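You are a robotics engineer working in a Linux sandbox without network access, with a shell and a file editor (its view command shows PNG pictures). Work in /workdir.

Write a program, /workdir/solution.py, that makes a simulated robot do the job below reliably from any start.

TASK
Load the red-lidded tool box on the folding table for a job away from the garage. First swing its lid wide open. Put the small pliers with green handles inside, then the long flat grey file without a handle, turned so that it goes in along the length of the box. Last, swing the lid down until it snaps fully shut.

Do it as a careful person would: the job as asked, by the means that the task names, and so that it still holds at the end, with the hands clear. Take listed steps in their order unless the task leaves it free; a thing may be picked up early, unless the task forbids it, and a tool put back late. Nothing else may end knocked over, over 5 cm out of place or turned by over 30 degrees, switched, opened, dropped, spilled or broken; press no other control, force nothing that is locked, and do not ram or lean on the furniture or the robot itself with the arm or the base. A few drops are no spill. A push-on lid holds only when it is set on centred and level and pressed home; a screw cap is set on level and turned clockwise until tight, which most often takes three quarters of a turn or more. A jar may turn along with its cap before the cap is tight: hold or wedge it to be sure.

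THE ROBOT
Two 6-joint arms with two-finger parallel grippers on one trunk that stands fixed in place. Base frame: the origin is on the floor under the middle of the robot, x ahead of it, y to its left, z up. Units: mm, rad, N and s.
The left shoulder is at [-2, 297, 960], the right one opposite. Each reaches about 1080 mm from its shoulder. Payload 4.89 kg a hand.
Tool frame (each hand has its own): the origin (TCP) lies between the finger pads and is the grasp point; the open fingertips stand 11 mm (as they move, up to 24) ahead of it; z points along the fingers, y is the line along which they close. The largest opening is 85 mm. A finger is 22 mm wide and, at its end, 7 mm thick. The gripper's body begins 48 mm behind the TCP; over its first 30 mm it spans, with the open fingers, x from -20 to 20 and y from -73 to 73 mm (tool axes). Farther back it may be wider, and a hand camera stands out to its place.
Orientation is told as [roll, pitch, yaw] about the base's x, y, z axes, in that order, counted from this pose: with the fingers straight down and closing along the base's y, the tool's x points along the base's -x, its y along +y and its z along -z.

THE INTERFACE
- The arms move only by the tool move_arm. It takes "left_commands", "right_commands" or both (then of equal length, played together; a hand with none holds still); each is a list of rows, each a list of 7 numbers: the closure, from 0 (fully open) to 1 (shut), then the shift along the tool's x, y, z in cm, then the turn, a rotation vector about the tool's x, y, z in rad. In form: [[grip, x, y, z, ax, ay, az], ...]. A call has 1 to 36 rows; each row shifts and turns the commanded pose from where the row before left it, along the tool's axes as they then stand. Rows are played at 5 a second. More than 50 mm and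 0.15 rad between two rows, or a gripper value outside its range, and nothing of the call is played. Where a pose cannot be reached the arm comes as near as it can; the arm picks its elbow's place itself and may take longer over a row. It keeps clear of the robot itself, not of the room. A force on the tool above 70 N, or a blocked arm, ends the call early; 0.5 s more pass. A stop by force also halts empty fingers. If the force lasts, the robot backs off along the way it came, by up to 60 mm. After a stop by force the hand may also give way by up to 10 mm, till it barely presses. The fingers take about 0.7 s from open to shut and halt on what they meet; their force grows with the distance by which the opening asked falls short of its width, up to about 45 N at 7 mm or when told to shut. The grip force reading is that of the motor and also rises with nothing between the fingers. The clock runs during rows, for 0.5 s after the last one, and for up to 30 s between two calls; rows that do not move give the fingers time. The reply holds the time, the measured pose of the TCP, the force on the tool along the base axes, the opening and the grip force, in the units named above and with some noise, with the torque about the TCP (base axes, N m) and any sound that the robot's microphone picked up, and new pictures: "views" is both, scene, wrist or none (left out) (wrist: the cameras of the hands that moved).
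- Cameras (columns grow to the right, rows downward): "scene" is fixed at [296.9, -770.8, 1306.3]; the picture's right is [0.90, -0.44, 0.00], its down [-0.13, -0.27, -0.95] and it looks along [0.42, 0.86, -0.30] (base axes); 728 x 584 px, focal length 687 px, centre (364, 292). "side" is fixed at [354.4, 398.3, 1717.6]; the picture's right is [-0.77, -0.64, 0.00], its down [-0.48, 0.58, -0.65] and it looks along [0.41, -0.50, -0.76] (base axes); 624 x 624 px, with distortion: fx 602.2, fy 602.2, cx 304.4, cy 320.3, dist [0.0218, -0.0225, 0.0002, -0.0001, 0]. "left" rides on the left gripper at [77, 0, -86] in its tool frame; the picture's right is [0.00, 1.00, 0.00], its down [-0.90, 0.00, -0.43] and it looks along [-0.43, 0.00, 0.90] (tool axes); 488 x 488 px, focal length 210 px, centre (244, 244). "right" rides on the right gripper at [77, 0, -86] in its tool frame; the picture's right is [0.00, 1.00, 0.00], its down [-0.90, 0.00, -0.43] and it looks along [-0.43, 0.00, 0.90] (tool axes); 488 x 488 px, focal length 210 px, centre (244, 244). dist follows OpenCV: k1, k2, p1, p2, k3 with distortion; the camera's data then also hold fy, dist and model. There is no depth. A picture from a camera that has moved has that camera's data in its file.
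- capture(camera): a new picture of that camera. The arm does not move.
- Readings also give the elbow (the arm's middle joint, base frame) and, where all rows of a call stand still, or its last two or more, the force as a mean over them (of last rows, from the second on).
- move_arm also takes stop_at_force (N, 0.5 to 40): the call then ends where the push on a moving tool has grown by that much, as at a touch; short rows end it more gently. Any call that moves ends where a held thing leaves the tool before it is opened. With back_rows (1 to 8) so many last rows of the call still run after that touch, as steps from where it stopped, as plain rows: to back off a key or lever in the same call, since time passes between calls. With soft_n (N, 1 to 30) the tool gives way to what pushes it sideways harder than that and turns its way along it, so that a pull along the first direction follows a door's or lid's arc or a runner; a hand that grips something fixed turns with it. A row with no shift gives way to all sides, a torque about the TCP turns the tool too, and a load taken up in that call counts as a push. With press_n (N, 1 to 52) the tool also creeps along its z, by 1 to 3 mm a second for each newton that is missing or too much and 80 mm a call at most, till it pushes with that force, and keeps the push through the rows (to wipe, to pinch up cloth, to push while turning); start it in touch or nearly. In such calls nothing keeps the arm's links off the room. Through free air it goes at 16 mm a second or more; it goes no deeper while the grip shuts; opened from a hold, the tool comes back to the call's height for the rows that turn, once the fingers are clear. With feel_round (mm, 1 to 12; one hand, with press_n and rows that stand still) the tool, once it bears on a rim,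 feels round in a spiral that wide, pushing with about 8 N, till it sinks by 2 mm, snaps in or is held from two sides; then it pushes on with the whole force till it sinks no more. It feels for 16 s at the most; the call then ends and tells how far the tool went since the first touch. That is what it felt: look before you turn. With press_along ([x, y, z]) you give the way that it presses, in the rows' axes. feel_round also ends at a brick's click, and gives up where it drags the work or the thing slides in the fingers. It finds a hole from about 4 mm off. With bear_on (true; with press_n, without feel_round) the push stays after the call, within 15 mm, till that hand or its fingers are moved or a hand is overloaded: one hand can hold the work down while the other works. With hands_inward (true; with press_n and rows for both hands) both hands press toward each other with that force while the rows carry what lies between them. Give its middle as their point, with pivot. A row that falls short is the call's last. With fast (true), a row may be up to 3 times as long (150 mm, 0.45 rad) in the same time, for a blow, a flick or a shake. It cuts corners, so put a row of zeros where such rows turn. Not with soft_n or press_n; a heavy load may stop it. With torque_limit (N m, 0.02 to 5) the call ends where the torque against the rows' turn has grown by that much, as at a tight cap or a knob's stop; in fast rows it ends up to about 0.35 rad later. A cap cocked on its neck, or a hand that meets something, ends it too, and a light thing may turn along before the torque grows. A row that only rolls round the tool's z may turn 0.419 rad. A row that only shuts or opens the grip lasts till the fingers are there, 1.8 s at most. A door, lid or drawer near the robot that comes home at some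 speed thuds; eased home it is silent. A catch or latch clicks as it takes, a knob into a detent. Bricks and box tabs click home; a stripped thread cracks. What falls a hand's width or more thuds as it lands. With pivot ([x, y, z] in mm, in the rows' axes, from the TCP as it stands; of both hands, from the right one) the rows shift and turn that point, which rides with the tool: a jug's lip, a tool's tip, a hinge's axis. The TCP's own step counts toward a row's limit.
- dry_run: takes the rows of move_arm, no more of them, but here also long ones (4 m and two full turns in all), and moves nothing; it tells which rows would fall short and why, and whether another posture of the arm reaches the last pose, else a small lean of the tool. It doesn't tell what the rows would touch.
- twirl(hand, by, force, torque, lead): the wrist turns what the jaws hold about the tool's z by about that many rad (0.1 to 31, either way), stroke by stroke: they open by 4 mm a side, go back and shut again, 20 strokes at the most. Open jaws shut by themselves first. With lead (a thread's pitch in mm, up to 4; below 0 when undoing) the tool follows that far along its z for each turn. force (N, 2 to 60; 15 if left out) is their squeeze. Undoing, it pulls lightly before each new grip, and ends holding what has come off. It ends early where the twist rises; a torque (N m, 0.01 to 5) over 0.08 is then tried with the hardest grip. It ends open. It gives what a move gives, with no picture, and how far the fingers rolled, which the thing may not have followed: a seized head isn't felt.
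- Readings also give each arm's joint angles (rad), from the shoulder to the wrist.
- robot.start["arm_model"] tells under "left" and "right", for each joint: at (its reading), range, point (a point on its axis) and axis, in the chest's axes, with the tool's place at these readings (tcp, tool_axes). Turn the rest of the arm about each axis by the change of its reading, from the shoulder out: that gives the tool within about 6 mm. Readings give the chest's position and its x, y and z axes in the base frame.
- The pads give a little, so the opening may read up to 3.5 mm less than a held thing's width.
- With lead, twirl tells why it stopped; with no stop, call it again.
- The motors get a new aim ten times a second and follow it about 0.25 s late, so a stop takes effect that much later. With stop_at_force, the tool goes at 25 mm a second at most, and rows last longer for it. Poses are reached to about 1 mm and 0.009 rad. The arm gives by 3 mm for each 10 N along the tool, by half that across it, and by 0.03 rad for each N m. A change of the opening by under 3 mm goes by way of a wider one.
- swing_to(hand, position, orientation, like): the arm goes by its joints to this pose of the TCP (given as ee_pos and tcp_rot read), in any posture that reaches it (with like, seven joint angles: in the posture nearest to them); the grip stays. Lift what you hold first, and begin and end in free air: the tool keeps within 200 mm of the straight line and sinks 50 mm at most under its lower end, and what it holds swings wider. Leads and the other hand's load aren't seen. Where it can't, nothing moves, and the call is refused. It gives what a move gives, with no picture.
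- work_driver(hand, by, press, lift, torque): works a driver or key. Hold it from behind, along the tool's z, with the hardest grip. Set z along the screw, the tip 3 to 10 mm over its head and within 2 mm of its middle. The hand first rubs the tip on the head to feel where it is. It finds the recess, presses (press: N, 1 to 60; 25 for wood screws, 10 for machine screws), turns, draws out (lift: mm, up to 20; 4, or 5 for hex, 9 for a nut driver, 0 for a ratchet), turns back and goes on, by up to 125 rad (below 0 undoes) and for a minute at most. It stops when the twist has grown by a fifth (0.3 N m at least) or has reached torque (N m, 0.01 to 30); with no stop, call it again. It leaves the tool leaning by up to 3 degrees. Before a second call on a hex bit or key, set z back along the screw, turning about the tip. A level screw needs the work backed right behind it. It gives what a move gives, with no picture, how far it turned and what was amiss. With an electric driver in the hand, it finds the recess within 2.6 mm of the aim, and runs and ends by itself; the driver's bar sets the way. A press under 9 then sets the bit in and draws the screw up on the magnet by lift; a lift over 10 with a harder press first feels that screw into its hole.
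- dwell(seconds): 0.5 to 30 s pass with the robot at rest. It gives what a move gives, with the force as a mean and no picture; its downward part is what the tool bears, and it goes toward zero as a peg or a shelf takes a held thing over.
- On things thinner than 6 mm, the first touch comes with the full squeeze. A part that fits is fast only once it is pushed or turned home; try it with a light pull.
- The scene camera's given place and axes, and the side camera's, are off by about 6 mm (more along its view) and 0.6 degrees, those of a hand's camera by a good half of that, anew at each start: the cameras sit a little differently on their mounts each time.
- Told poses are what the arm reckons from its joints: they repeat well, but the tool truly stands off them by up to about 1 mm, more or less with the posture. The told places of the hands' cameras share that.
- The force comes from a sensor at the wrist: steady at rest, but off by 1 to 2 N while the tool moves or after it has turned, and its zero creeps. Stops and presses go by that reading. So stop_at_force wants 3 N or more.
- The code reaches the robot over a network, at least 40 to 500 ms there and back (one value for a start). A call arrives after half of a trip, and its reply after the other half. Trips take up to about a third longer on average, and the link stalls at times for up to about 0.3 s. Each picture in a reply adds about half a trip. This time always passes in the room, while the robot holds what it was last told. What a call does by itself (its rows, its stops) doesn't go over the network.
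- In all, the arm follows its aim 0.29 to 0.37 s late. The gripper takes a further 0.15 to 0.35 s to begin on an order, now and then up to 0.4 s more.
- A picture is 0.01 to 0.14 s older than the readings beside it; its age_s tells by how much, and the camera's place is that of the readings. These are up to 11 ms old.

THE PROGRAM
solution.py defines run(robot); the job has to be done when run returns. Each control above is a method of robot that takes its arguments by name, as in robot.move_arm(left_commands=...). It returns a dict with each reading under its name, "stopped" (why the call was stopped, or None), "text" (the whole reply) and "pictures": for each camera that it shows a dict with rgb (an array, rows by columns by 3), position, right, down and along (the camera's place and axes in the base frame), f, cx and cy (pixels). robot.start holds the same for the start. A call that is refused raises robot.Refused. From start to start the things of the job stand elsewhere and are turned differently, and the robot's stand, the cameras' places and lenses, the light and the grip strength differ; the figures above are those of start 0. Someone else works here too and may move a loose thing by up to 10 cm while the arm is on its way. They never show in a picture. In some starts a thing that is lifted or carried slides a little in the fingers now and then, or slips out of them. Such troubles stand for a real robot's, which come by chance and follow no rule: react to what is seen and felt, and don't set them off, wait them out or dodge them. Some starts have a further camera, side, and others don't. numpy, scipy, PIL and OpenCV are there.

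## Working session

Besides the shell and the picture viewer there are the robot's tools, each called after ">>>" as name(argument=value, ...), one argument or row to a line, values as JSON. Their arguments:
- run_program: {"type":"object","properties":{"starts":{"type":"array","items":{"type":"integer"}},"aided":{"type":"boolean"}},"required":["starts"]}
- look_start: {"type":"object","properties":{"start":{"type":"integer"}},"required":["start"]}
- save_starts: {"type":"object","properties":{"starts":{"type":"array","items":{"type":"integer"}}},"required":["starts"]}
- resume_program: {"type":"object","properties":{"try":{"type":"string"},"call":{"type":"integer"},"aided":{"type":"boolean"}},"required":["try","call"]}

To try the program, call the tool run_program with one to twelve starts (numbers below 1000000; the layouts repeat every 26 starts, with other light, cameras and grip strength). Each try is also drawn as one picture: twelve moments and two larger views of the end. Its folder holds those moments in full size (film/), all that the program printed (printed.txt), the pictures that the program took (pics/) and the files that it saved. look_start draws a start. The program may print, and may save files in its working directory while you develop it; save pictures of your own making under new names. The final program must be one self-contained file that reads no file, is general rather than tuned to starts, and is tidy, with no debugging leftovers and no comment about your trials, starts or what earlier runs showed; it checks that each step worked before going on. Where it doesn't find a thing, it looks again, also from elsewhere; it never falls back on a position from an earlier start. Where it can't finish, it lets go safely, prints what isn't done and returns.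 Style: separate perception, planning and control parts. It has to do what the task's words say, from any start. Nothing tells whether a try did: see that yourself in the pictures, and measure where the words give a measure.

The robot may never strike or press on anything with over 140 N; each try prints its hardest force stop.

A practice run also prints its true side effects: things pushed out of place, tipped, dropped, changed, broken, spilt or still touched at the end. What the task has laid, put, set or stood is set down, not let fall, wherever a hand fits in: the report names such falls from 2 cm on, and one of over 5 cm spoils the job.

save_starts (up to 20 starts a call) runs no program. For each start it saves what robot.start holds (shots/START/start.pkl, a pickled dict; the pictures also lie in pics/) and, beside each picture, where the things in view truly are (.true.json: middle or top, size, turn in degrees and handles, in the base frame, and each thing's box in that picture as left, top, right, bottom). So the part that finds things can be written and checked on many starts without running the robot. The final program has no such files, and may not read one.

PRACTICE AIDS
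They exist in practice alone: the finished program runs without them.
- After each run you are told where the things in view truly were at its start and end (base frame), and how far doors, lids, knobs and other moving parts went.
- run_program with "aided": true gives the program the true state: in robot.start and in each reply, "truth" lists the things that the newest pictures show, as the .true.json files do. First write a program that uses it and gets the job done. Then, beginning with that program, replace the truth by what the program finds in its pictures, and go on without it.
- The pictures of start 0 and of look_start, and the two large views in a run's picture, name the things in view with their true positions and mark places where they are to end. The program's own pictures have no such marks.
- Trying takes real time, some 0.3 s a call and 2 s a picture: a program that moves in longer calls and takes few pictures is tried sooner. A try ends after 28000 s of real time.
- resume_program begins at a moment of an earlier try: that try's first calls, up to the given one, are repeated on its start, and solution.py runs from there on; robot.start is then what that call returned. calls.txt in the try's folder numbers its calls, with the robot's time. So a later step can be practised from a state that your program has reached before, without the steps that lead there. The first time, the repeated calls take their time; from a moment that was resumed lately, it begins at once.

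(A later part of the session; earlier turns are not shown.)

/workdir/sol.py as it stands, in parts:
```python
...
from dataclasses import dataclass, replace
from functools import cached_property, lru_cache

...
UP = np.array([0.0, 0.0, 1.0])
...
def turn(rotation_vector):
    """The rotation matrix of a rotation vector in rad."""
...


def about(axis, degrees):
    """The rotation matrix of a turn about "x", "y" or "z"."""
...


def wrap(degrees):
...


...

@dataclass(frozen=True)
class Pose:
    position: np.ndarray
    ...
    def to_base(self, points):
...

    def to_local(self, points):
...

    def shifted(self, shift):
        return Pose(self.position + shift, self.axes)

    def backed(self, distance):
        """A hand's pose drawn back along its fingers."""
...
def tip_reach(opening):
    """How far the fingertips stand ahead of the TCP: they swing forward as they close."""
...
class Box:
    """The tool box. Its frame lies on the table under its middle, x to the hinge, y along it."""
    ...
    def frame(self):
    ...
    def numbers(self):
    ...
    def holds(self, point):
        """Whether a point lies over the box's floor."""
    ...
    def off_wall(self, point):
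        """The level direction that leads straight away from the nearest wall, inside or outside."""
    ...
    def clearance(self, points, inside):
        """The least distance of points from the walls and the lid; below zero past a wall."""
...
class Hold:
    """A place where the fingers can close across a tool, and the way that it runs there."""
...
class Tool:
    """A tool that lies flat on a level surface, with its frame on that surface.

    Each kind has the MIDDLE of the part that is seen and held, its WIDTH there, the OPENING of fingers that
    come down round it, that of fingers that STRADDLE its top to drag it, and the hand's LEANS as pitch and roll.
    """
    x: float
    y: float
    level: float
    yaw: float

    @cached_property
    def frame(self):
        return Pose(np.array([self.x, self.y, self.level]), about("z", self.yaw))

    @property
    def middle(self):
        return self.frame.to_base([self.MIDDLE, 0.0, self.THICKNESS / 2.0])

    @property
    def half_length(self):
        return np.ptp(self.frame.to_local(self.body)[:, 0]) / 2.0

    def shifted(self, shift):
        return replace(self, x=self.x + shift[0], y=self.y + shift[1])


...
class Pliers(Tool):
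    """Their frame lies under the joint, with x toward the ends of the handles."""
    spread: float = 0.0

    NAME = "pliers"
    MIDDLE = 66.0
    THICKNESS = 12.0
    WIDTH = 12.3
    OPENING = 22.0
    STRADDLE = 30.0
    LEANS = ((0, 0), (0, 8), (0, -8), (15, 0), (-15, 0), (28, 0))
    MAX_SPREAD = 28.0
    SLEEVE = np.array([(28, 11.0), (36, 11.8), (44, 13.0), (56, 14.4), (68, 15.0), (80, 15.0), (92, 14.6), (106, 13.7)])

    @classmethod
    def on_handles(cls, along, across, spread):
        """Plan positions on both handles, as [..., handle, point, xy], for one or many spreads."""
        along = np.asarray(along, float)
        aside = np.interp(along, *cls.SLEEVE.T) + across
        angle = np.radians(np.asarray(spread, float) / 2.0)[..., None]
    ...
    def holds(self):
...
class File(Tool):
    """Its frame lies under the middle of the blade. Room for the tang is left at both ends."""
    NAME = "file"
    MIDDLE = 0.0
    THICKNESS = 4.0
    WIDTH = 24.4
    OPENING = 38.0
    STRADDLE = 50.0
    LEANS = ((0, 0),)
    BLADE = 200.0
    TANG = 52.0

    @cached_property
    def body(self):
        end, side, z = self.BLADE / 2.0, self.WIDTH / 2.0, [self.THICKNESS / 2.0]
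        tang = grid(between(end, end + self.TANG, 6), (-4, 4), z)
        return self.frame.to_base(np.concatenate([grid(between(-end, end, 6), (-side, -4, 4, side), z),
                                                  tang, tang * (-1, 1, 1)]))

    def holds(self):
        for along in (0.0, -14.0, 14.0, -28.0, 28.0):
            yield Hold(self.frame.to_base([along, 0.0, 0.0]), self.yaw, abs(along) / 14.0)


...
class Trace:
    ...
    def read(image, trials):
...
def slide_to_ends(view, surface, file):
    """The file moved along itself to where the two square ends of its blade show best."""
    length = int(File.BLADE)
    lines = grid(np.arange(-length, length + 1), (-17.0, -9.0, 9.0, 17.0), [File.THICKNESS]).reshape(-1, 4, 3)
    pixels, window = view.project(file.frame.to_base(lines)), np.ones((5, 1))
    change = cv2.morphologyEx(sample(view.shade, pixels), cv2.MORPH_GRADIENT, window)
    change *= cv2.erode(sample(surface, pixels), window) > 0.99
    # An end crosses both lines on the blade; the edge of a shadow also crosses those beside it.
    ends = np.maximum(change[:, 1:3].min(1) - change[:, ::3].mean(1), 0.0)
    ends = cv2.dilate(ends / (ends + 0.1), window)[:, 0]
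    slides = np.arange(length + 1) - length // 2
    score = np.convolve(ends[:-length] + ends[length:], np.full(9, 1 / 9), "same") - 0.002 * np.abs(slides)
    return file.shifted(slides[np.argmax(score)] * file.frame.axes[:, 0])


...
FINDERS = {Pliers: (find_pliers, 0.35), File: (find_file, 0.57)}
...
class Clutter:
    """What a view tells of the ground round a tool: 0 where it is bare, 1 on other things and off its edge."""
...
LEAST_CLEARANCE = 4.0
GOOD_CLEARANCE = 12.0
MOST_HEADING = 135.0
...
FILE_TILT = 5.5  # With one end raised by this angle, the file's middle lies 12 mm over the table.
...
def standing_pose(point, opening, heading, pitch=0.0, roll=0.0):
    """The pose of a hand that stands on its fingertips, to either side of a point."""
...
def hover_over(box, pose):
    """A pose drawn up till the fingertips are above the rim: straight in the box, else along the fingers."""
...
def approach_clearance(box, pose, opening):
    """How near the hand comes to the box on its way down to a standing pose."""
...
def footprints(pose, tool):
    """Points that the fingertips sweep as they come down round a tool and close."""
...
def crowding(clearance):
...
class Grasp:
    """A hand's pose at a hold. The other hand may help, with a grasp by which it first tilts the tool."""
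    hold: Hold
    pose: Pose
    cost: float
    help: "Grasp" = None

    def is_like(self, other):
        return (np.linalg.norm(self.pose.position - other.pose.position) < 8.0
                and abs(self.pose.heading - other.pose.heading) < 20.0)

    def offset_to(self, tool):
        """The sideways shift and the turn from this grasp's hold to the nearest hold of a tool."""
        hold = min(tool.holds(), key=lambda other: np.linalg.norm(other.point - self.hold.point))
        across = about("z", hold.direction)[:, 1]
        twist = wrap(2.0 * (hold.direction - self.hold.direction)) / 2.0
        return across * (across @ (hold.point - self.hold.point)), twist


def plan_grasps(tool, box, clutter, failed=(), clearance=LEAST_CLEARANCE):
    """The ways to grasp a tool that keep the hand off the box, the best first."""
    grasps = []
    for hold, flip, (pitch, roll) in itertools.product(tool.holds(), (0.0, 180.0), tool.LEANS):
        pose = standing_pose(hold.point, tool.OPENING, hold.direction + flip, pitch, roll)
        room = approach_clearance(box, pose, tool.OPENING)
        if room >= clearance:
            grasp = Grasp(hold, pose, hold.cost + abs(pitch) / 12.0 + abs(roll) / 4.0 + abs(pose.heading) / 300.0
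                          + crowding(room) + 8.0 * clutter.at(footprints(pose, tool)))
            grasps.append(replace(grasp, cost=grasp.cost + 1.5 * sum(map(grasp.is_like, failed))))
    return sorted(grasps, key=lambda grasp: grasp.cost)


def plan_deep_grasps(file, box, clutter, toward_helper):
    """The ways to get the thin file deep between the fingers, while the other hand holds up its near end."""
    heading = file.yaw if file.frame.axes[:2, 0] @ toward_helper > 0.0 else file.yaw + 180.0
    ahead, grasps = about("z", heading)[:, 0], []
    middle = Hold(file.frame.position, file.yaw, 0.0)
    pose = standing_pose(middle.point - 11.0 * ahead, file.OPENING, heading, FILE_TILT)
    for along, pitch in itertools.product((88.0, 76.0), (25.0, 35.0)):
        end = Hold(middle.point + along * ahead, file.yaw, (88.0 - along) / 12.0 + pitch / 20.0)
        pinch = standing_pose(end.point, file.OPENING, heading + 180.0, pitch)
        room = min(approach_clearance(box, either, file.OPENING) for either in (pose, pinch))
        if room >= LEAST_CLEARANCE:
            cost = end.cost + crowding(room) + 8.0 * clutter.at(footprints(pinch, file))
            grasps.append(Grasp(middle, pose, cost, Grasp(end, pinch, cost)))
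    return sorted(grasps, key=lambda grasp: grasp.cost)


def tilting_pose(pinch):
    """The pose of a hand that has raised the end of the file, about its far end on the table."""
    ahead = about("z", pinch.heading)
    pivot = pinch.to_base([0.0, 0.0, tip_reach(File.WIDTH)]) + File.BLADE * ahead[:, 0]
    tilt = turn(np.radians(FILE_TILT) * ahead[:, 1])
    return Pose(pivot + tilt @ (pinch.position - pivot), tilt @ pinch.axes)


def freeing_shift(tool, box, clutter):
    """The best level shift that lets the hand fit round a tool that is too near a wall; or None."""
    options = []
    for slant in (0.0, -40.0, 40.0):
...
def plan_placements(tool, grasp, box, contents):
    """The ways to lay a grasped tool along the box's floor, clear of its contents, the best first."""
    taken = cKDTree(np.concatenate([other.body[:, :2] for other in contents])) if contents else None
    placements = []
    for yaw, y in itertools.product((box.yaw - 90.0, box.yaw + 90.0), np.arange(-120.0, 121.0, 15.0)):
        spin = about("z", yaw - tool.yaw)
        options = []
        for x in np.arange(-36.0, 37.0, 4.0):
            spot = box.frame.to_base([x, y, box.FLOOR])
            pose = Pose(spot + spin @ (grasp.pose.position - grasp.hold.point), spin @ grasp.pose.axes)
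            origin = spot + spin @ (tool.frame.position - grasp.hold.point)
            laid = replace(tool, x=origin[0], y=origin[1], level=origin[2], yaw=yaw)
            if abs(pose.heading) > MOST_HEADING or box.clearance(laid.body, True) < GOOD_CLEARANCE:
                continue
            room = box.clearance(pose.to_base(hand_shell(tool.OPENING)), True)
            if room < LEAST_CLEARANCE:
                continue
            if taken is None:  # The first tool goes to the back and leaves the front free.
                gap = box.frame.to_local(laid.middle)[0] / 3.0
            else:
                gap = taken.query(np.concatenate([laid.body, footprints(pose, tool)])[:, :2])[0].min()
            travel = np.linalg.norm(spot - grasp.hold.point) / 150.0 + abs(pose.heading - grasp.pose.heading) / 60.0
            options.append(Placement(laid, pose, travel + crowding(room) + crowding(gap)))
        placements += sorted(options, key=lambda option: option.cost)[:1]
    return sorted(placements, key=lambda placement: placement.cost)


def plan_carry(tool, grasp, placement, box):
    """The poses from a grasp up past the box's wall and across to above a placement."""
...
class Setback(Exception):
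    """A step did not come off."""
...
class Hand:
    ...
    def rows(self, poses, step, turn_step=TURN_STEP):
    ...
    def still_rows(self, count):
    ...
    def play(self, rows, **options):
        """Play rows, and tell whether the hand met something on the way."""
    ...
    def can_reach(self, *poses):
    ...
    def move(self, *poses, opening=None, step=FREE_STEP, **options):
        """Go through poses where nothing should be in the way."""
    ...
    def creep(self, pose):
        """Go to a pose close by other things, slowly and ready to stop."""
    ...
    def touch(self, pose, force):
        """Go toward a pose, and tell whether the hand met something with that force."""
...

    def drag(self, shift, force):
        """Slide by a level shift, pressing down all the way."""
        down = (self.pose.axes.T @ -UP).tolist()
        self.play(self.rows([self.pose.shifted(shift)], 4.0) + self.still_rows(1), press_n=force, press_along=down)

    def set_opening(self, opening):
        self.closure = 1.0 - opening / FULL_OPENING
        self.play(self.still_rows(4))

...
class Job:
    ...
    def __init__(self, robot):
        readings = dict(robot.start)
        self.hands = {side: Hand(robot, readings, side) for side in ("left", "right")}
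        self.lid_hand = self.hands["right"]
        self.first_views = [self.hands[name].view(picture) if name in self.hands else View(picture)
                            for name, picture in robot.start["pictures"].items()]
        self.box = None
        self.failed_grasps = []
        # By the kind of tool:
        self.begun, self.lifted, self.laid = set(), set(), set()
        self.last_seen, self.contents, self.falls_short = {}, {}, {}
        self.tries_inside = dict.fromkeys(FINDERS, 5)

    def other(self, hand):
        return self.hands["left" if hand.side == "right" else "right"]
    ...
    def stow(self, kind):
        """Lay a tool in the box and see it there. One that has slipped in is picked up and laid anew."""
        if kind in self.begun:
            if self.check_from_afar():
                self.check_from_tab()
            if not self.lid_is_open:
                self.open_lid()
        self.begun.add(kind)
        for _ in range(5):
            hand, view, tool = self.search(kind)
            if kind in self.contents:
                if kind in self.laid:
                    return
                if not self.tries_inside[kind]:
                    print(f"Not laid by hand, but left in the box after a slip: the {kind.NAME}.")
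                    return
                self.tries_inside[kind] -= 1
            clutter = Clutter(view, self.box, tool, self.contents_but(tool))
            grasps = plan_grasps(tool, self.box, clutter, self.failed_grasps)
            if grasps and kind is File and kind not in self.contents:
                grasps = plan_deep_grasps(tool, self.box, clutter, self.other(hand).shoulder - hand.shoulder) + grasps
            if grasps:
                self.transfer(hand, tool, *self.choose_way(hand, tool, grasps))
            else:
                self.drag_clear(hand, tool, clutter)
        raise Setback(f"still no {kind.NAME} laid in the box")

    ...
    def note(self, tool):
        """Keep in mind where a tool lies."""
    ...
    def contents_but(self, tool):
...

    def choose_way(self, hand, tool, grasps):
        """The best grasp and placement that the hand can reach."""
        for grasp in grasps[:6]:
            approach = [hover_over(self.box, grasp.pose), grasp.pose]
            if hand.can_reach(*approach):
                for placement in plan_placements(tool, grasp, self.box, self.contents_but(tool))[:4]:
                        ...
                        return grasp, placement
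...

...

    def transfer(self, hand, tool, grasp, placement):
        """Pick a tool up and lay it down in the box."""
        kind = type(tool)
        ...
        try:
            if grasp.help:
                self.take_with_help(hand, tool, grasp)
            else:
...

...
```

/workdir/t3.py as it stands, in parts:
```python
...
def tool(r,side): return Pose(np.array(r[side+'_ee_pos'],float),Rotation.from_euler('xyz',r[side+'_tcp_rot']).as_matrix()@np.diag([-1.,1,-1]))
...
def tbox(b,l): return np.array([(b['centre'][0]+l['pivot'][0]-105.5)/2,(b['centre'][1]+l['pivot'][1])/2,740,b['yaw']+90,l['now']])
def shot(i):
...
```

```bash
cd /workdir && sed -n 36,75p runs/023_start82/log.txt | sed 's/stow.transfer.//' | cut -c1-200; cat t10.py
```

```text
30 carry t=66.6 l n=4 p=[704.1, 183.3, 784.4] F=[0.5, 0.2, -2.1] o=12.8  
31 carry t=68.6 l n=19 p=[701.8, 200.4, 917.4] F=[0.0, -0.1, 0.3] o=0.0 stopped in row 8 (left hand): the held thing left the tool; the commanded pose is now the  
32 let_go/set_opening t=70.7 l n=4 p=[701.5, 201.2, 916.8] F=[0.0, -0.3, 0.1] o=20.8  
33 let_go t=71.8 l n=2 p=[701.6, 201.0, 924.2] F=[0.0, 0.5, -0.4] o=20.8  
34 stow/check_from_afar/check_box/use/park t=75.3 l n=14 p=[379.4, 379.6, 1249.8] F=[1.1, -2.1, -4.0] o=20.8  
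35 stow/check_from_afar/check_box/look_from t=78.4 r n=12 p=[698.0, -102.1, 1140.2] F=[-0.4, -0.8, 0.3] o=85.1  
36 stow/check_from_afar/check_box/look_from capture 
   BOX [ 829.6 -102.9  740.3   -1.1  105. ] err [ 3.3  1.6  0.3 -1.1  0. ] tab [ 3.3 -1.6  0.3] | old [ 2.2  1.   0.3 -0.6] tab [ 2.2 -0.8  0.3]
37 stow/search/use/park t=82.0 r n=12 p=[379.9, -378.7, 1249.6] F=[0.5, -1.2, 1.6] o=85.1  
38 stow/search/can_reach dry_run every row is in reach
39 stow/search/look_from t=85.3 l n=12 p=[681.5, 201.0, 1004.1] F=[0.8, -1.9, -4.2] o=85.1  
40 stow/search/look_from capture 
   SEE pliers in=True q=0.00/0.35 None 
   SEE pliers in=False q=0.97/0.35 (array([717.1, 203.3]), 105) err [ 0.8 -0.3] -0.4
41 stow/choose_way/can_reach dry_run every row is in reach
42 stow/choose_way/can_reach dry_run every row is in reach
43 t=89.7 l n=11 p=[702.7, 200.1, 925.3] F=[-0.1, 0.0, 1.0] o=21.8  
44 take/creep t=96.1 l n=15 p=[703.5, 198.9, 787.7] F=[0.3, 0.2, 0.3] o=21.8  
45 take/look_closely capture 
   SEE pliers in=False q=0.94/0.24 (array([716.3, 203.8]), 104) err [1.5 1.2] -1.1
46 take/close_round t=97.5 l n=2 p=[702.4, 199.3, 780.7] F=[0.4, -0.4, 0.1] o=21.8  
47 take/close_round/touch t=99.8 l n=8 p=[702.2, 199.1, 764.0] F=[-0.6, -0.4, 1.0] o=21.8 stopped in row 8 (left hand): the force on the tool changed by as much as was asked; the c 
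48 take/close_round t=101.0 l n=2 p=[702.0, 199.1, 764.8] F=[0.2, 0.1, -0.2] o=21.8  
49 take/close_round/set_opening t=103.1 l n=4 p=[702.0, 199.1, 764.9] F=[0.0, 0.1, -0.6] o=12.5  
50 carry t=104.6 l n=4 p=[702.6, 199.8, 784.8] F=[0.2, 0.2, -1.8] o=12.5  
51 carry t=109.2 l n=19 p=[843.3, -28.2, 922.6] F=[-0.4, 1.1, -0.4] o=12.5  
52 carry/set_down t=115.2 l n=14 p=[845.5, -28.4, 790.0] F=[-0.2, -0.3, -1.2] o=12.5  
53 carry/set_down/touch t=117.4 l n=9 p=[845.8, -28.8, 772.4] F=[0.5, 0.8, -1.8] o=12.5 stopped in row 8 (left hand): the force on the tool changed by as much as was asked; the c 
54 let_go/set_opening t=119.3 l n=4 p=[845.8, -28.8, 772.5] F=[0.3, 0.4, -0.2] o=20.8  
55 let_go t=121.4 l n=8 p=[844.8, -27.7, 912.3] F=[-0.4, 0.1, 0.0] o=20.8  
56 let_go t=122.3 l n=2 p=[843.9, -28.3, 916.7] F=[-0.2, 0.3, -0.2] o=20.8  
57 stow/check_from_afar/check_box/use/park t=127.0 l n=19 p=[380.0, 381.7, 1250.1] F=[0.5, -2.6, -5.3] o=20.8  
58 stow/check_from_afar/check_box/look_from t=130.1 r n=12 p=[698.5, -102.0, 1139.4] F=[-0.4, -0.9, 0.5] o=85.1  
59 stow/check_from_afar/check_box/look_from capture 
   BOX [ 830.2 -103.1  740.3   -1.1  105. ] err [ 4.   1.4  0.3 -1.1  0. ] tab [ 3.9 -1.8  0.3] | old [ 2.2  1.   0.3 -0.6] tab [ 2.2 -0.8  0.3]
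60 stow/search/can_reach dry_run every row is in reach
61 stow/search/look_from t=133.0 r n=8 p=[813.4, -28.7, 940.4] F=[-0.1, -1.4, 1.5] o=85.1  
62 stow/search/look_from capture 
   SEE pliers in=True q=0.86/0.35 (array([862. , -30.2]), 90) err [-0.2 -1. ] -0.4
63 stow/search/can_reach dry_run every row is in reach
from t3 import *
import sys
np.set_printoptions(suppress=True,linewidth=200,precision=1)
class NoClutter:
    def at(self,p): return 0.0
def plan(tool_,box,cont):
    line=''; t0=time.time(); g=plan_grasps(tool_,box,NoClutter())
    if not g:
        sh=freeing_shift(tool_,box,NoClutter()); pr=None if sh is None else (plan_presses(tool_,box,sh) or [None])[0]
        if pr is None: return f' NO WAY {sh}',None
        line+=f' DRAG {sh} h{pr.heading:.0f} p{np.degrees(np.arcsin((about("z",-pr.heading)@pr.axes)[0,2])):.0f} room{approach_clearance(box,pr,tool_.STRADDLE):.0f}'
        tool_=tool_.shifted(sh); g=plan_grasps(tool_,box,NoClutter())
    for gi,g0 in enumerate(g[:6]):
        p=plan_placements(tool_,g0,box,cont)
        if p: break
    else: return line+' NO PLACE',None
    w=plan_carry(tool_,g0,p[0],box)
    line+=f" {tool_.NAME} g{gi} at{box.frame.to_local(g0.hold.point)[:2]} h{g0.pose.heading:.0f} c{g0.cost:.1f} -> {box.frame.to_local(p[0].pose.position)} h{p[0].pose.heading:.0f} c{p[0].cost:.1f} {time.time()-t0:.1f}s|"
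    return line,p[0].tool
if __name__=='__main__':
  for i in range(int(sys.argv[1]),int(sys.argv[2])):
    s,T=shot(i); tb=tbox(T['tool box'],T['tool box lid']); box=Box(*tb[:4],105.)
    t=T['small pliers']; c=np.array(t['centre']); j=c+about('z',t['yaw'])@[-40,-4.5,0]
    pl=Pliers(j[0],j[1],740,t['yaw'],0)
    t=T['flat file']; c=np.array(t['centre'])+about('z',t['yaw'])@[-25,0,0]; fl=File(c[0],c[1],740,t['yaw'])
    a,laid=plan(pl,box,[]); b,_=plan(fl,box,[laid]); print(i,a,b)
```

```bash
cd /workdir && python - <<'E'
p='src/1_models.py'; s=open(p).read()
old=s[s.index("    def shifted(self, shift):\n        return replace(self, x="):s.index("@dataclass(frozen=True)\nclass Pliers")]
new='''    def moved(self, shift, twist=0.0):
        """The tool shifted, and turned about its middle."""
        x, y, _ = self.middle + shift + about("z", twist) @ (self.frame.position - self.middle)
        return replace(self, x=x, y=y, yaw=self.yaw + twist)

    def riding(self, pose, goal):
        """Where a pose that is fixed to this tool comes to lie when the tool goes to a goal."""
        return Pose(goal.frame.to_base(self.frame.to_local(pose.position)), about("z", goal.yaw - self.yaw) @ pose.axes)


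'''
s=s.replace(old,new)
s=s.replace('''    come down round it, that of fingers that STRADDLE its top to drag it, and the hand's LEANS as pitch and roll.
''','''    come down round it, that of fingers that STRADDLE its top to drag it, the MOST_TWIST that they can give it,
    and the hand's LEANS as pitch and roll.
''')
s=s.replace("    STRADDLE = 30.0\n","    STRADDLE = 30.0\n    MOST_TWIST = 0.0\n").replace("    STRADDLE = 50.0\n","    STRADDLE = 50.0\n    MOST_TWIST = 20.0\n")
open(p,'w').write(s)

p='src/2_perception.py'; s=open(p).read()
s=s.replace("return file.shifted(slides","return file.moved(slides")
open(p,'w').write(s)

p='src/3_planning.py'; s=open(p).read()
old=s[s.index("def plan_grasps("):s.index("@dataclass(frozen=True)\nclass Placement")]
new='''def plan_grasps(tool, box, clutter, failed=(), clearance=LEAST_CLEARANCE):
    """The ways to grasp a tool that keep the hand off the box, the best first."""
    grasps = []
    for hold, flip, (pitch, roll) in itertools.product(tool.holds(), (0.0, 180.0), tool.LEANS):
        pose = standing_pose(hold.point, tool.OPENING, hold.direction + flip, pitch, roll)
        room = approach_clearance(box, pose, tool.OPENING)
        if room >= clearance:
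            grasp = Grasp(hold, pose, hold.cost + abs(pitch) / 12.0 + abs(roll) / 4.0 + abs(pose.heading) / 300.0
                          + crowding(room) + 8.0 * clutter.at(footprints(pose, tool)))
            grasps.append(replace(grasp, cost=grasp.cost + 1.5 * sum(map(grasp.is_like, failed))))
    return sorted(grasps, key=lambda grasp: grasp.cost)


def plan_deep_grasps(file, box, clutter, failed=(), clearance=LEAST_CLEARANCE, *, toward_helper):
    """The ways to get the thin file deep between the fingers while the other hand holds up its end."""
    heading = file.yaw if file.frame.axes[:2, 0] @ toward_helper > 0.0 else file.yaw + 180.0
    ahead, middle, grasps = about("z", heading)[:, 0], Hold(file.frame.position, file.yaw, 0.0), []
    pose = standing_pose(middle.point - 11.0 * ahead, file.OPENING, heading, FILE_TILT)
    if approach_clearance(box, pose, file.OPENING) < clearance:
        return []
    for inset, pitch in itertools.product((12.0, 24.0), (25.0, 35.0)):
        end = Hold(middle.point + (file.BLADE / 2.0 - inset) * ahead, file.yaw, inset / 12.0)
        pinch = standing_pose(end.point, file.OPENING, heading + 180.0, pitch)
        room = approach_clearance(box, pinch, file.OPENING)
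        if room >= clearance:
            aid = Grasp(end, pinch, end.cost + pitch / 20.0 + crowding(room) + 8.0 * clutter.at(footprints(pinch, file)))
            grasps.append(Grasp(middle, pose, aid.cost + 1.5 * sum(map(aid.is_like, failed)), aid))
    return sorted(grasps, key=lambda grasp: grasp.cost)


def tilting_pose(pinch):
    """The pose of a hand that has raised the end of the file, about its far end on the table."""
    ahead = about("z", pinch.heading)
    pivot = pinch.to_base([0.0, 0.0, tip_reach(File.WIDTH)]) + File.BLADE * ahead[:, 0]
    tilt = turn(np.radians(FILE_TILT) * ahead[:, 1])
    return Pose(pivot + tilt @ (pinch.position - pivot), tilt @ pinch.axes)


def free_place(tool, box, clutter, planner, most_clutter):
    """A tool that is too near a wall, moved to the best place nearby where a planner finds grasps; or None."""
    squaring = np.clip(wrap(4.0 * (box.yaw - tool.yaw)) / 4.0, -tool.MOST_TWIST, tool.MOST_TWIST)
    options = []
    for slant in (0.0, -40.0, 40.0):
        for distance in np.arange(5.0, 91.0, 5.0):
            moved = tool.moved(distance * about("z", slant) @ box.off_wall(tool.middle), squaring)
            grasps = planner(moved, box, clutter, clearance=GOOD_CLEARANCE - 2.0)
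            if grasps:
                if clutter.at(moved.body) <= most_clutter:
                    options.append((distance / 30.0 + 8.0 * clutter.at(moved.body) + grasps[0].cost / 2.0, moved))
                break
    return min(options, key=lambda option: option[0])[1] if options else None


def plan_drags(tool, goal, box):
    """The ways to press on a tool with both fingertips and drag it to a goal, as first and last pose."""
    options = []
    pitches, asides = (-32.0, -24.0, 10.0, 20.0, 30.0), (0.0, tool.WIDTH / 2.0 - 5.0)
    for hold, side, pitch, aside in itertools.product(tool.holds(), (-90.0, 90.0), pitches, asides):
        point = hold.point + tool.THICKNESS * UP + aside * box.off_wall(tool.middle)
        press = standing_pose(point, tool.STRADDLE, hold.direction + side, pitch)
        ends = press, tool.riding(press, goal)
        room = min(approach_clearance(box, end, tool.STRADDLE) for end in ends)
        if room > 0.0:
            options.append((hold.cost + abs(pitch) / 20.0 + aside / 5.0 + crowding(room), ends))
    return [ends for _, ends in sorted(options, key=lambda option: option[0])]


'''
s=s.replace(old,new)
s=s.replace('''    help: "Grasp" = None''','''    aid: "Grasp" = None''').replace("The other hand may help, with a grasp by which it first tilts the tool.","The other hand may aid it, with a grasp by which it first tilts the tool.")
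old=s[s.index("            pose = Pose(spot + spin @ (grasp.pose.position"):s.index("            if abs(pose.heading) > MOST_HEADING or box.clearance(laid")]
new='''            origin = spot + spin @ (tool.frame.position - grasp.hold.point)
            laid = replace(tool, x=origin[0], y=origin[1], level=origin[2], yaw=yaw)
            pose = tool.riding(grasp.pose, laid)
'''
s=s.replace(old,new)
open(p,'w').write(s)

p='src/4_control.py'; s=open(p).read()
old=s[s.index("    def drag(self"):s.index("    def set_opening")]
new='''    def drag(self, goal, force):
        """Slide on the level to over or under a pose, pressing down all the way."""
        level = goal.shifted((self.pose.position[2] - goal.position[2]) * UP)
        down = (self.pose.axes.T @ -UP).tolist()
        self.play(self.rows([level], 4.0, 0.03) + self.still_rows(1), press_n=force, press_along=down)

'''
s=s.replace(old,new)
open(p,'w').write(s)

p='src/5_job.py'; s=open(p).read()
s=s.replace("        self.tries_inside = dict.fromkeys(FINDERS, 5)\n","        self.tries_inside = dict.fromkeys(FINDERS, 5)\n        self.two_handed_tries = 6\n")
old=s[s.index("            clutter = Clutter(view"):s.index('        raise Setback(f"still no')]
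s=s.replace(old,"            self.fetch(hand, tool, Clutter(view, self.box, tool, self.contents_but(tool)))\n")
old=s[s.index("    def choose_way("):s.index("    def transfer(")]
new='''    def planners(self, hand, tool):
        """The grasp planners to try in turn, each with the most clutter that a tool may be dragged onto for it."""
        if isinstance(tool, File) and not self.box.holds(tool.middle) and self.two_handed_tries:
            self.two_handed_tries -= 1
            yield partial(plan_deep_grasps, toward_helper=self.other(hand).shoulder - hand.shoulder), 0.15
        yield plan_grasps, 1.0

    def fetch(self, hand, tool, clutter):
        """Bring a tool into the box, or, if it lies too near a wall, first to where the hands fit round it."""
        for planner, most_clutter in self.planners(hand, tool):
            grasps = planner(tool, self.box, clutter, self.failed_grasps)
            for grasp in grasps[:6]:
                placement = self.choose_placement(hand, tool, grasp)
                if placement:
                    return self.transfer(hand, tool, grasp, placement)
            goal = None if grasps else free_place(tool, self.box, clutter, planner, most_clutter)
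            for press, end in plan_drags(tool, goal, self.box)[:8] if goal else ():
                if hand.can_reach(hover_over(self.box, press), press, end):
                    return self.drag_clear(hand, tool, goal, press, end)
        self.falls_short[type(tool)] = hand
        raise Setback(f"no way for the {hand.side} hand to bring the {tool.NAME} to the box")

    def choose_placement(self, hand, tool, grasp):
        """The best placement that the hand can reach by way of a grasp; or None."""
        if grasp.aid and not self.other(hand).can_reach(hover_over(self.box, grasp.aid.pose), grasp.aid.pose):
            return None
        approach = [hover_over(self.box, grasp.pose), grasp.pose]
        if hand.can_reach(*approach):
            for placement in plan_placements(tool, grasp, self.box, self.contents_but(tool))[:4]:
                if hand.can_reach(*approach, *plan_carry(tool, grasp, placement, self.box), placement.pose):
                    return placement
        return None

    def drag_clear(self, hand, tool, goal, press, end):
        """Draw a tool away from the box's wall with the fingertips."""
        top = hover_over(self.box, press)
        hand.move(top, opening=tool.STRADDLE)
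        try:
            hand.creep(press.backed(15.0))
            if not hand.touch(press.backed(-8.0), 5.0):
                raise Setback(f"the fingertips did not meet the {tool.NAME}")
            hand.drag(end, 8.0)
            self.note(goal)
        finally:
            hand.move(hand.pose.shifted((top.position - press.position) / 6.0), top, step=hand.LOADED_STEP)

'''
s=s.replace(old,new)
s=s.replace("grasp.help","grasp.aid").replace("take_with_help","take_with_aid")
open(p,'w').write(s)
p='src/1_models.py'; s=open(p).read()
s=s.replace("from functools import cached_property, lru_cache","from functools import cached_property, lru_cache, partial")
open(p,'w').write(s)
E
./build.sh; grep -n "\.shifted(" sol.py | grep -i "tool\.\|file\." ; cat > t40.py <<'E'
from t3 import *
import sys
from functools import partial
np.set_printoptions(suppress=True,linewidth=200,precision=0)
class NoClutter:
    def at(self,p): return 0.0
for i in range(26):
    s,T=shot(i); tb=tbox(T['tool box'],T['tool box lid']); box=Box(*tb[:4],105.)
    t=T['flat file']; c=np.array(t['centre'])+about('z',t['yaw'])@[-25,0,0]; f=File(c[0],c[1],740,t['yaw'])
    line=f'{i} box {box.numbers[:2]} file {box.frame.to_local(f.middle)[:2]} yaw {wrap(2*(f.yaw-box.yaw-90))/2:.0f}'
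    for name,tw in (('R',1),('L',-1)):
        pl=partial(plan_deep_grasps,toward_helper=np.array([0,tw]))
        t0=time.time(); g=pl(f,box,NoClutter())
        if g: line+=f' | {name} ok c{g[0].cost:.1f}'
        else:
            goal=free_place(f,box,NoClutter(),pl,1)
            line+=f' | {name} '+('NONE' if goal is None else f'drag to {box.frame.to_local(goal.middle)[:2]} ({len(plan_drags(f,goal,box))}) {time.time()-t0:.1f}s')
    print(line, '' if plan_grasps(f,box,NoClutter()) else 'PLAIN NEEDS DRAG')
E
python t40.py
```

```text
1023:        top = top.shifted(np.clip(1.5 * (GOOD_CLEARANCE + 3.0 - room), 0.0, 40.0) * box.off_wall(tool.middle))
0 box [ 825. -102.] file [-198.  182.] yaw -5 | R ok c2.2 | L ok c2.2 
1 box [ 775. -102.] file [-179.  170.] yaw 0 | R drag to [-194.  170.] (30) 0.3s | L drag to [-194.  170.] (30) 0.3s 
2 box [ 775. -102.] file [-200.  200.] yaw -2 | R ok c2.2 | L ok c2.2 
3 box [775. -52.] file [-187.   39.] yaw 9 | R ok c2.2 | L drag to [-192.   39.] (30) 0.3s 
4 box [ 825. -102.] file [-184.  207.] yaw 4 | R ok c2.2 | L drag to [-193.  202.] (32) 0.3s 
5 box [825. -52.] file [-149.   76.] yaw -6 | R drag to [-194.   76.] (22) 0.4s | L drag to [-194.   76.] (22) 0.4s PLAIN NEEDS DRAG
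6 box [775. -52.] file [-151.   60.] yaw -4 | R drag to [-186.   60.] (24) 0.4s | L drag to [-191.   60.] (24) 0.4s PLAIN NEEDS DRAG
7 box [775. -52.] file [-173.  330.] yaw -1 | R ok c2.2 | L drag to [-183.  334.] (50) 0.4s 
8 box [ 775. -152.] file [-194.  238.] yaw 4 | R ok c2.2 | L ok c5.1 
9 box [ 775. -102.] file [-187.  221.] yaw 2 | R ok c2.2 | L drag to [-191.  223.] (35) 0.3s 
10 box [ 825. -102.] file [-181.  140.] yaw -4 | R drag to [-191.  140.] (30) 0.3s | L drag to [-191.  140.] (30) 0.3s PLAIN NEEDS DRAG
11 box [ 775. -102.] file [-172.   83.] yaw -15 | R drag to [-192.   83.] (30) 0.3s | L drag to [-192.   83.] (30) 0.3s 
12 box [ 775. -152.] file [-194.  224.] yaw -5 | R ok c2.2 | L ok c2.2 
13 box [ 775. -102.] file [-194.   74.] yaw 3 | R ok c2.2 | L ok c3.2 
14 box [ 775. -152.] file [-189.  273.] yaw 6 | R ok c2.2 | L drag to [-193.  276.] (48) 0.3s 
15 box [ 761. -178.] file [-119.  218.] yaw -4 | R drag to [-153.  261.] (17) 0.4s | L drag to [-192.  232.] (17) 0.7s PLAIN NEEDS DRAG
16 box [ 825. -152.] file [-200.  102.] yaw -2 | R ok c2.2 | L ok c2.2 
17 box [ 804. -121.] file [-166.  209.] yaw -11 | R drag to [-186.  211.] (30) 0.3s | L drag to [-191.  212.] (30) 0.4s PLAIN NEEDS DRAG
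18 box [775. -52.] file [-174.  199.] yaw 1 | R drag to [-189.  199.] (30) 0.3s | L drag to [-193.  215.] (30) 0.3s 
19 box [ 775. -152.] file [-198.  146.] yaw -1 | R ok c2.2 | L ok c2.2 
20 box [ 775. -102.] file [-186.  149.] yaw -2 | R ok c2.2 | L ok c2.2 
21 box [ 825. -102.] file [-178.   43.] yaw -4 | R drag to [-193.   43.] (30) 0.3s | L drag to [-193.   43.] (30) 0.3s 
22 box [ 775. -102.] file [-188.  141.] yaw -11 | R ok c2.2 | L drag to [-193.  141.] (30) 0.3s 
23 box [757. -80.] file [-130.  212.] yaw 0 | R drag to [-153.  262.] (22) 0.4s | L drag to [-192.  195.] (22) 0.6s PLAIN NEEDS DRAG
24 box [ 825. -102.] file [-201.  332.] yaw -5 | R ok c2.2 | L ok c2.2 
25 box [775. -52.] file [-181.  145.] yaw -5 | R drag to [-191.  145.] (30) 0.3s | L drag to [-191.  145.] (30) 0.3s PLAIN NEEDS DRAG
```

```bash
cd /workdir && ls && cat build.sh && wc -l src/*.py && cat src/1_models.py
```

```text
build.sh
c1.py
c2.py
c3.py
c4.py
c5.py
c6.py
c7.py
c8.py
cal.pkl
cal2.pkl
cv.py
e1.py
e2.py
e3.py
e4.py
e5.py
e6.py
ik.py
lg.py
lib0.py
mont.py
pics
rp.py
runs
shots
sol.py
solution.py
spy.py
src
src_v11
src_v20
start0
summ.py
t1.py
t10.py
t11.py
t12.py
t13.py
t14.py
t15.py
t16.py
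t17.py
t18.py
t19.py
t2.py
t20.py
t21.py
t22.py
t23.py
t24.py
t25.py
t26.py
t27.py
t28.py
t29.py
t3.py
t30.py
t31.py
t32.py
t33.py
t34.py
t35.py
t36.py
t37.py
t38.py
t39.py
t4.py
t40.py
t5.py
t6.py
t7.py
t8.py
t9.py
tl.py
v
#!/bin/bash
cd /workdir && cat src/[1-5]_*.py > sol.py && if [ "$1" = final ]; then cp sol.py solution.py; else cat sol.py spy.py > solution.py; fi
if [ "$1" = drop ]; then sed -i "s/^DROP = ()/DROP = ('pliers', 'file')/" solution.py; fi
  302 src/1_models.py
  497 src/2_perception.py
  226 src/3_planning.py
  126 src/4_control.py
  376 src/5_job.py
 1527 total
"""Load the tool box: swing its lid open, put in the pliers and then the file, and shut it.

Units are mm, N and degrees. Points are in the robot's base frame unless said otherwise.
The file has five parts: models of the things, perception, planning, control and the job.
"""
import itertools
from dataclasses import dataclass, replace
from functools import cached_property, lru_cache, partial

import cv2
import numpy as np
from scipy.optimize import least_squares
from scipy.spatial import cKDTree
from scipy.spatial.transform import Rotation


# ======================================================================================
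# Models: geometry, the hand, the box and the two tools
# ======================================================================================

UP = np.array([0.0, 0.0, 1.0])
FULL_OPENING = 85.0


def turn(rotation_vector):
    """The rotation matrix of a rotation vector in rad."""
    return cv2.Rodrigues(np.asarray(rotation_vector, float))[0]


def about(axis, degrees):
    """The rotation matrix of a turn about "x", "y" or "z"."""
    return turn(np.radians(degrees) * np.eye(3)["xyz".index(axis)])


def wrap(degrees):
    return (degrees + 180.0) % 360.0 - 180.0


def grid(xs, ys, zs):
    return np.array(list(itertools.product(xs, ys, zs)), float)


def between(low, high, step):
    return np.linspace(low, high, max(2, int(np.ceil(abs(high - low) / step)) + 1))


def tool_axes(heading=0.0, pitch=0.0, roll=0.0):
    """Fingers down, with the camera behind them; a pitch leans them toward the heading."""
    return about("z", heading) @ about("y", -pitch) @ about("x", roll) @ np.diag([-1.0, 1.0, -1.0])


@dataclass(frozen=True)
class Pose:
    position: np.ndarray
    axes: np.ndarray

    def to_base(self, points):
        return np.asarray(points, float) @ self.axes.T + self.position

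    def to_local(self, points):
        return (np.asarray(points, float) - self.position) @ self.axes

    def shifted(self, shift):
        return Pose(self.position + shift, self.axes)

    def backed(self, distance):
        """A hand's pose drawn back along its fingers."""
        return self.shifted(-distance * self.axes[:, 2])

    @property
    def heading(self):
        return float(np.degrees(np.arctan2(-self.axes[0, 1], self.axes[1, 1])))


def tip_reach(opening):
    """How far the fingertips stand ahead of the TCP: they swing forward as they close."""
    sine = 0.656 - (FULL_OPENING - opening) / 114.3
    return 11.0 + 53.8 * (np.sqrt(1.0 - sine ** 2) - 0.755)


@lru_cache(maxsize=None)
def hand_shell(opening):
    """Points on the outside of a hand and its camera, in the tool's frame."""
    tip, half = tip_reach(opening), opening / 2.0
    knuckle = 68.0 + 0.2 * max(opening - 55.0, 0.0)
    # Each section is z, least x, greatest x and half the width in y.
    gripper = [(tip, -11, 11, half + 8), (tip - 36, -11, 11, half + 17), (tip - 50, -20, 20, half + 32),
               (-68, -20, 20, knuckle), (-88, -20, 20, knuckle), (-96, -38, 38, 42), (-240, -40, 40, 42)]
    camera = [(-79, 66, 99, 14), (-116, 38, 99, 14)]
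    socket = [(-79, -56, -35, 14), (-121, -56, -35, 14)]
    points = []
    for part in (gripper, camera, socket):
        for first, second in zip(part, part[1:]):
            for share in between(0.0, 1.0, 8.0 / abs(second[0] - first[0])):
                z, low, high, side = (1.0 - share) * np.array(first) + share * np.array(second)
                points += [grid((low, high), between(-side, side, 16), [z]),
                           grid(between(low, high, 16), (-side, side), [z])]
    return np.concatenate(points)


def rounded_outline(half_x, half_y, radius, z):
    """Points round a rectangle with round corners."""
    x, y = half_x - radius, half_y - radius
    arc = np.radians(np.linspace(0.0, 90.0, 5))
    quarter = np.concatenate([grid([half_x], between(0, y, 30), [z]), grid(between(0, x, 30), [half_y], [z]),
                              np.stack([x + radius * np.cos(arc), y + radius * np.sin(arc), np.full(5, z)], 1)])
    return np.concatenate([quarter * (sx, sy, 1) for sx in (-1, 1) for sy in (-1, 1)])


def block_distance(points, half_sizes):
    """The signed distance of points from a block about the origin."""
    excess = np.abs(points) - half_sizes
    return np.linalg.norm(np.maximum(excess, 0.0), axis=-1) + np.minimum(excess.max(-1), 0.0)


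@dataclass(frozen=True)
class Box:
    """The tool box. Its frame lies on the table under its middle, x to the hinge, y along it."""
    x: float
    y: float
    table: float
    yaw: float
    lid: float

    HALF = np.array([104.0, 200.0])
    RIM = 124.0
    FLOOR = 5.0
    WALL = 3.0
    TAPER = 8.0
    LATCH_PLATES = 8.0
    HINGE = np.array([105.5, 0.0, 125.0])
    LID_STOP = 105.0
    LID_BALANCE = 85.0  # Past this angle the lid leans back on its stop by itself.
    # In the lid's frame, which lies on the hinge and has the box's axes when the lid is shut:
    LID_MIDDLE = np.array([-106.8, 0.0, 28.0])
    LID_HALF = np.array([103.5, 198.9, 28.0])
    LID_SECTIONS = ((-0.3, 0.0), (41.0, 1.0), (46.8, 2.1), (51.9, 5.5), (55.3, 10.5), (56.4, 16.2))
    LID_CORNER = 15.4
    LID_FRONT = LID_MIDDLE[0] - LID_HALF[0]
    TAB = np.array([-215.0, 0.0, 5.3])
    TAB_WIDTH = 70.0
    PLATE_EDGES = (93.3, 135.0)  # How far to either side the latch plates begin and end on the lid's front.

    @cached_property
    def frame(self):
        return Pose(np.array([self.x, self.y, self.table]), about("z", self.yaw))

    @cached_property
    def lid_frame(self):
        return Pose(self.frame.to_base(self.HINGE), self.frame.axes @ about("y", self.lid))

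    @property
    def numbers(self):
        return np.array([self.x, self.y, self.table, self.yaw, self.lid])

    @staticmethod
    @lru_cache(maxsize=None)
    def lid_shell():
        """Points on the outside of the lid, in its frame."""
        sections = [rounded_outline(*(Box.LID_HALF[:2] - inset), max(Box.LID_CORNER - inset, 1.0), height)
                    for height, inset in Box.LID_SECTIONS]
        return np.concatenate(sections) + Box.LID_MIDDLE * (1, 0, 0)

    def distance_from(self, other):
        """How far the corners lie from those of another box, at most."""
        corners = grid((-1, 1), (-1, 1), [0]) * (*self.HALF, 0.0)
        return np.linalg.norm(self.frame.to_base(corners) - other.frame.to_base(corners), axis=1).max()

    def holds(self, point):
        """Whether a point lies over the box's floor."""
        return bool(block_distance(self.frame.to_local(point)[:2], self.HALF) < 0.0)

    def off_wall(self, point):
        """The level direction that leads straight away from the nearest wall, inside or outside."""
        local = self.frame.to_local(point)[:2]
        excess = np.abs(local) - self.HALF
        way = np.sign(local) * np.maximum(excess - min(excess.max() - 1.0, 0.0), 0.0)
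        return self.frame.axes[:, :2] @ way / np.linalg.norm(way) * (-1.0 if self.holds(point) else 1.0)

    def clearance(self, points, inside):
        """The least distance of points from the walls and the lid; below zero past a wall."""
        local = self.frame.to_local(points)
        height = local[..., 2]
        taper = self.TAPER * np.clip(1.0 - height / self.RIM, 0.0, 1.0)
        outward = block_distance(local[..., :2], self.HALF - taper[..., None])
        if inside:
            beside = -outward - self.WALL
        else:
            plates = (local[..., 0] < 0.0) & (np.abs(np.abs(local[..., 1]) - 122.0) < 45.0)
            beside = outward - self.LATCH_PLATES * plates
        walls = np.where(height > self.RIM, np.hypot(np.maximum(beside, 0.0), height - self.RIM), beside)
        lid = block_distance(self.lid_frame.to_local(points) - self.LID_MIDDLE, self.LID_HALF)
        return float(min(walls.min(), lid.min()))


@dataclass(frozen=True)
class Hold:
    """A place where the fingers can close across a tool, and the way that it runs there."""
    point: np.ndarray
    direction: float
    cost: float


@dataclass(frozen=True)
class Tool:
    """A tool that lies flat on a level surface, with its frame on that surface.

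    Each kind has the MIDDLE of the part that is seen and held, its WIDTH there, the OPENING of fingers that
    come down round it, that of fingers that STRADDLE its top to drag it, the MOST_TWIST that they can give it,
    and the hand's LEANS as pitch and roll.
    """
    x: float
    y: float
    level: float
    yaw: float

    @cached_property
    def frame(self):
        return Pose(np.array([self.x, self.y, self.level]), about("z", self.yaw))

    @property
    def middle(self):
        return self.frame.to_base([self.MIDDLE, 0.0, self.THICKNESS / 2.0])

    @property
    def half_length(self):
        return np.ptp(self.frame.to_local(self.body)[:, 0]) / 2.0

    def moved(self, shift, twist=0.0):
        """The tool shifted, and turned about its middle."""
        x, y, _ = self.middle + shift + about("z", twist) @ (self.frame.position - self.middle)
        return replace(self, x=x, y=y, yaw=self.yaw + twist)

    def riding(self, pose, goal):
        """Where a pose that is fixed to this tool comes to lie when the tool goes to a goal."""
        return Pose(goal.frame.to_base(self.frame.to_local(pose.position)), about("z", goal.yaw - self.yaw) @ pose.axes)


@dataclass(frozen=True)
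class Pliers(Tool):
    """Their frame lies under the joint, with x toward the ends of the handles."""
    spread: float = 0.0

    NAME = "pliers"
    MIDDLE = 66.0
    THICKNESS = 12.0
    WIDTH = 12.3
    OPENING = 22.0
    STRADDLE = 30.0
    MOST_TWIST = 0.0
    LEANS = ((0, 0), (0, 8), (0, -8), (15, 0), (-15, 0), (28, 0))
    MAX_SPREAD = 28.0
    SLEEVE = np.array([(28, 11.0), (36, 11.8), (44, 13.0), (56, 14.4), (68, 15.0), (80, 15.0), (92, 14.6), (106, 13.7)])

    @classmethod
    def on_handles(cls, along, across, spread):
        """Plan positions on both handles, as [..., handle, point, xy], for one or many spreads."""
        along = np.asarray(along, float)
        aside = np.interp(along, *cls.SLEEVE.T) + across
        angle = np.radians(np.asarray(spread, float) / 2.0)[..., None]
        one = np.stack([along * np.cos(angle) - aside * np.sin(angle),
                        along * np.sin(angle) + aside * np.cos(angle)], -1)
        return np.stack([one, one * (1, -1)], -3)

    @cached_property
    def body(self):
        along, across = grid(between(26, 109, 6), (-6, 0, 6), [0]).T[:2]
        plan = np.concatenate([self.on_handles(along, across, self.spread).reshape(-1, 2),
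                               grid(between(-28, 26, 6), (-10, 0, 10), [0])[:, :2]])
        return self.frame.to_base(np.c_[plan, np.full(len(plan), self.THICKNESS / 2.0)])

    def holds(self):
        for along, cost in ((66.0, 0.0), (55.0, 0.6), (80.0, 1.0)):
            for start, middle, end in self.on_handles([along - 10, along, along + 10], 0.0, self.spread):
                slant = np.degrees(np.arctan2(*(end - start)[::-1]))
                yield Hold(self.frame.to_base([*middle, 0.0]), self.yaw + slant, cost)


@dataclass(frozen=True)
class File(Tool):
    """Its frame lies under the middle of the blade. Room for the tang is left at both ends."""
    NAME = "file"
    MIDDLE = 0.0
    THICKNESS = 4.0
    WIDTH = 24.4
    OPENING = 38.0
    STRADDLE = 50.0
    MOST_TWIST = 20.0
    LEANS = ((0, 0),)
    BLADE = 200.0
    TANG = 52.0

    @cached_property
    def body(self):
        end, side, z = self.BLADE / 2.0, self.WIDTH / 2.0, [self.THICKNESS / 2.0]
        tang = grid(between(end, end + self.TANG, 6), (-4, 4), z)
        return self.frame.to_base(np.concatenate([grid(between(-end, end, 6), (-side, -4, 4, side), z),
                                                  tang, tang * (-1, 1, 1)]))

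    def holds(self):
        for along in (0.0, -14.0, 14.0, -28.0, 28.0):
            yield Hold(self.frame.to_base([along, 0.0, 0.0]), self.yaw, abs(along) / 14.0)
```

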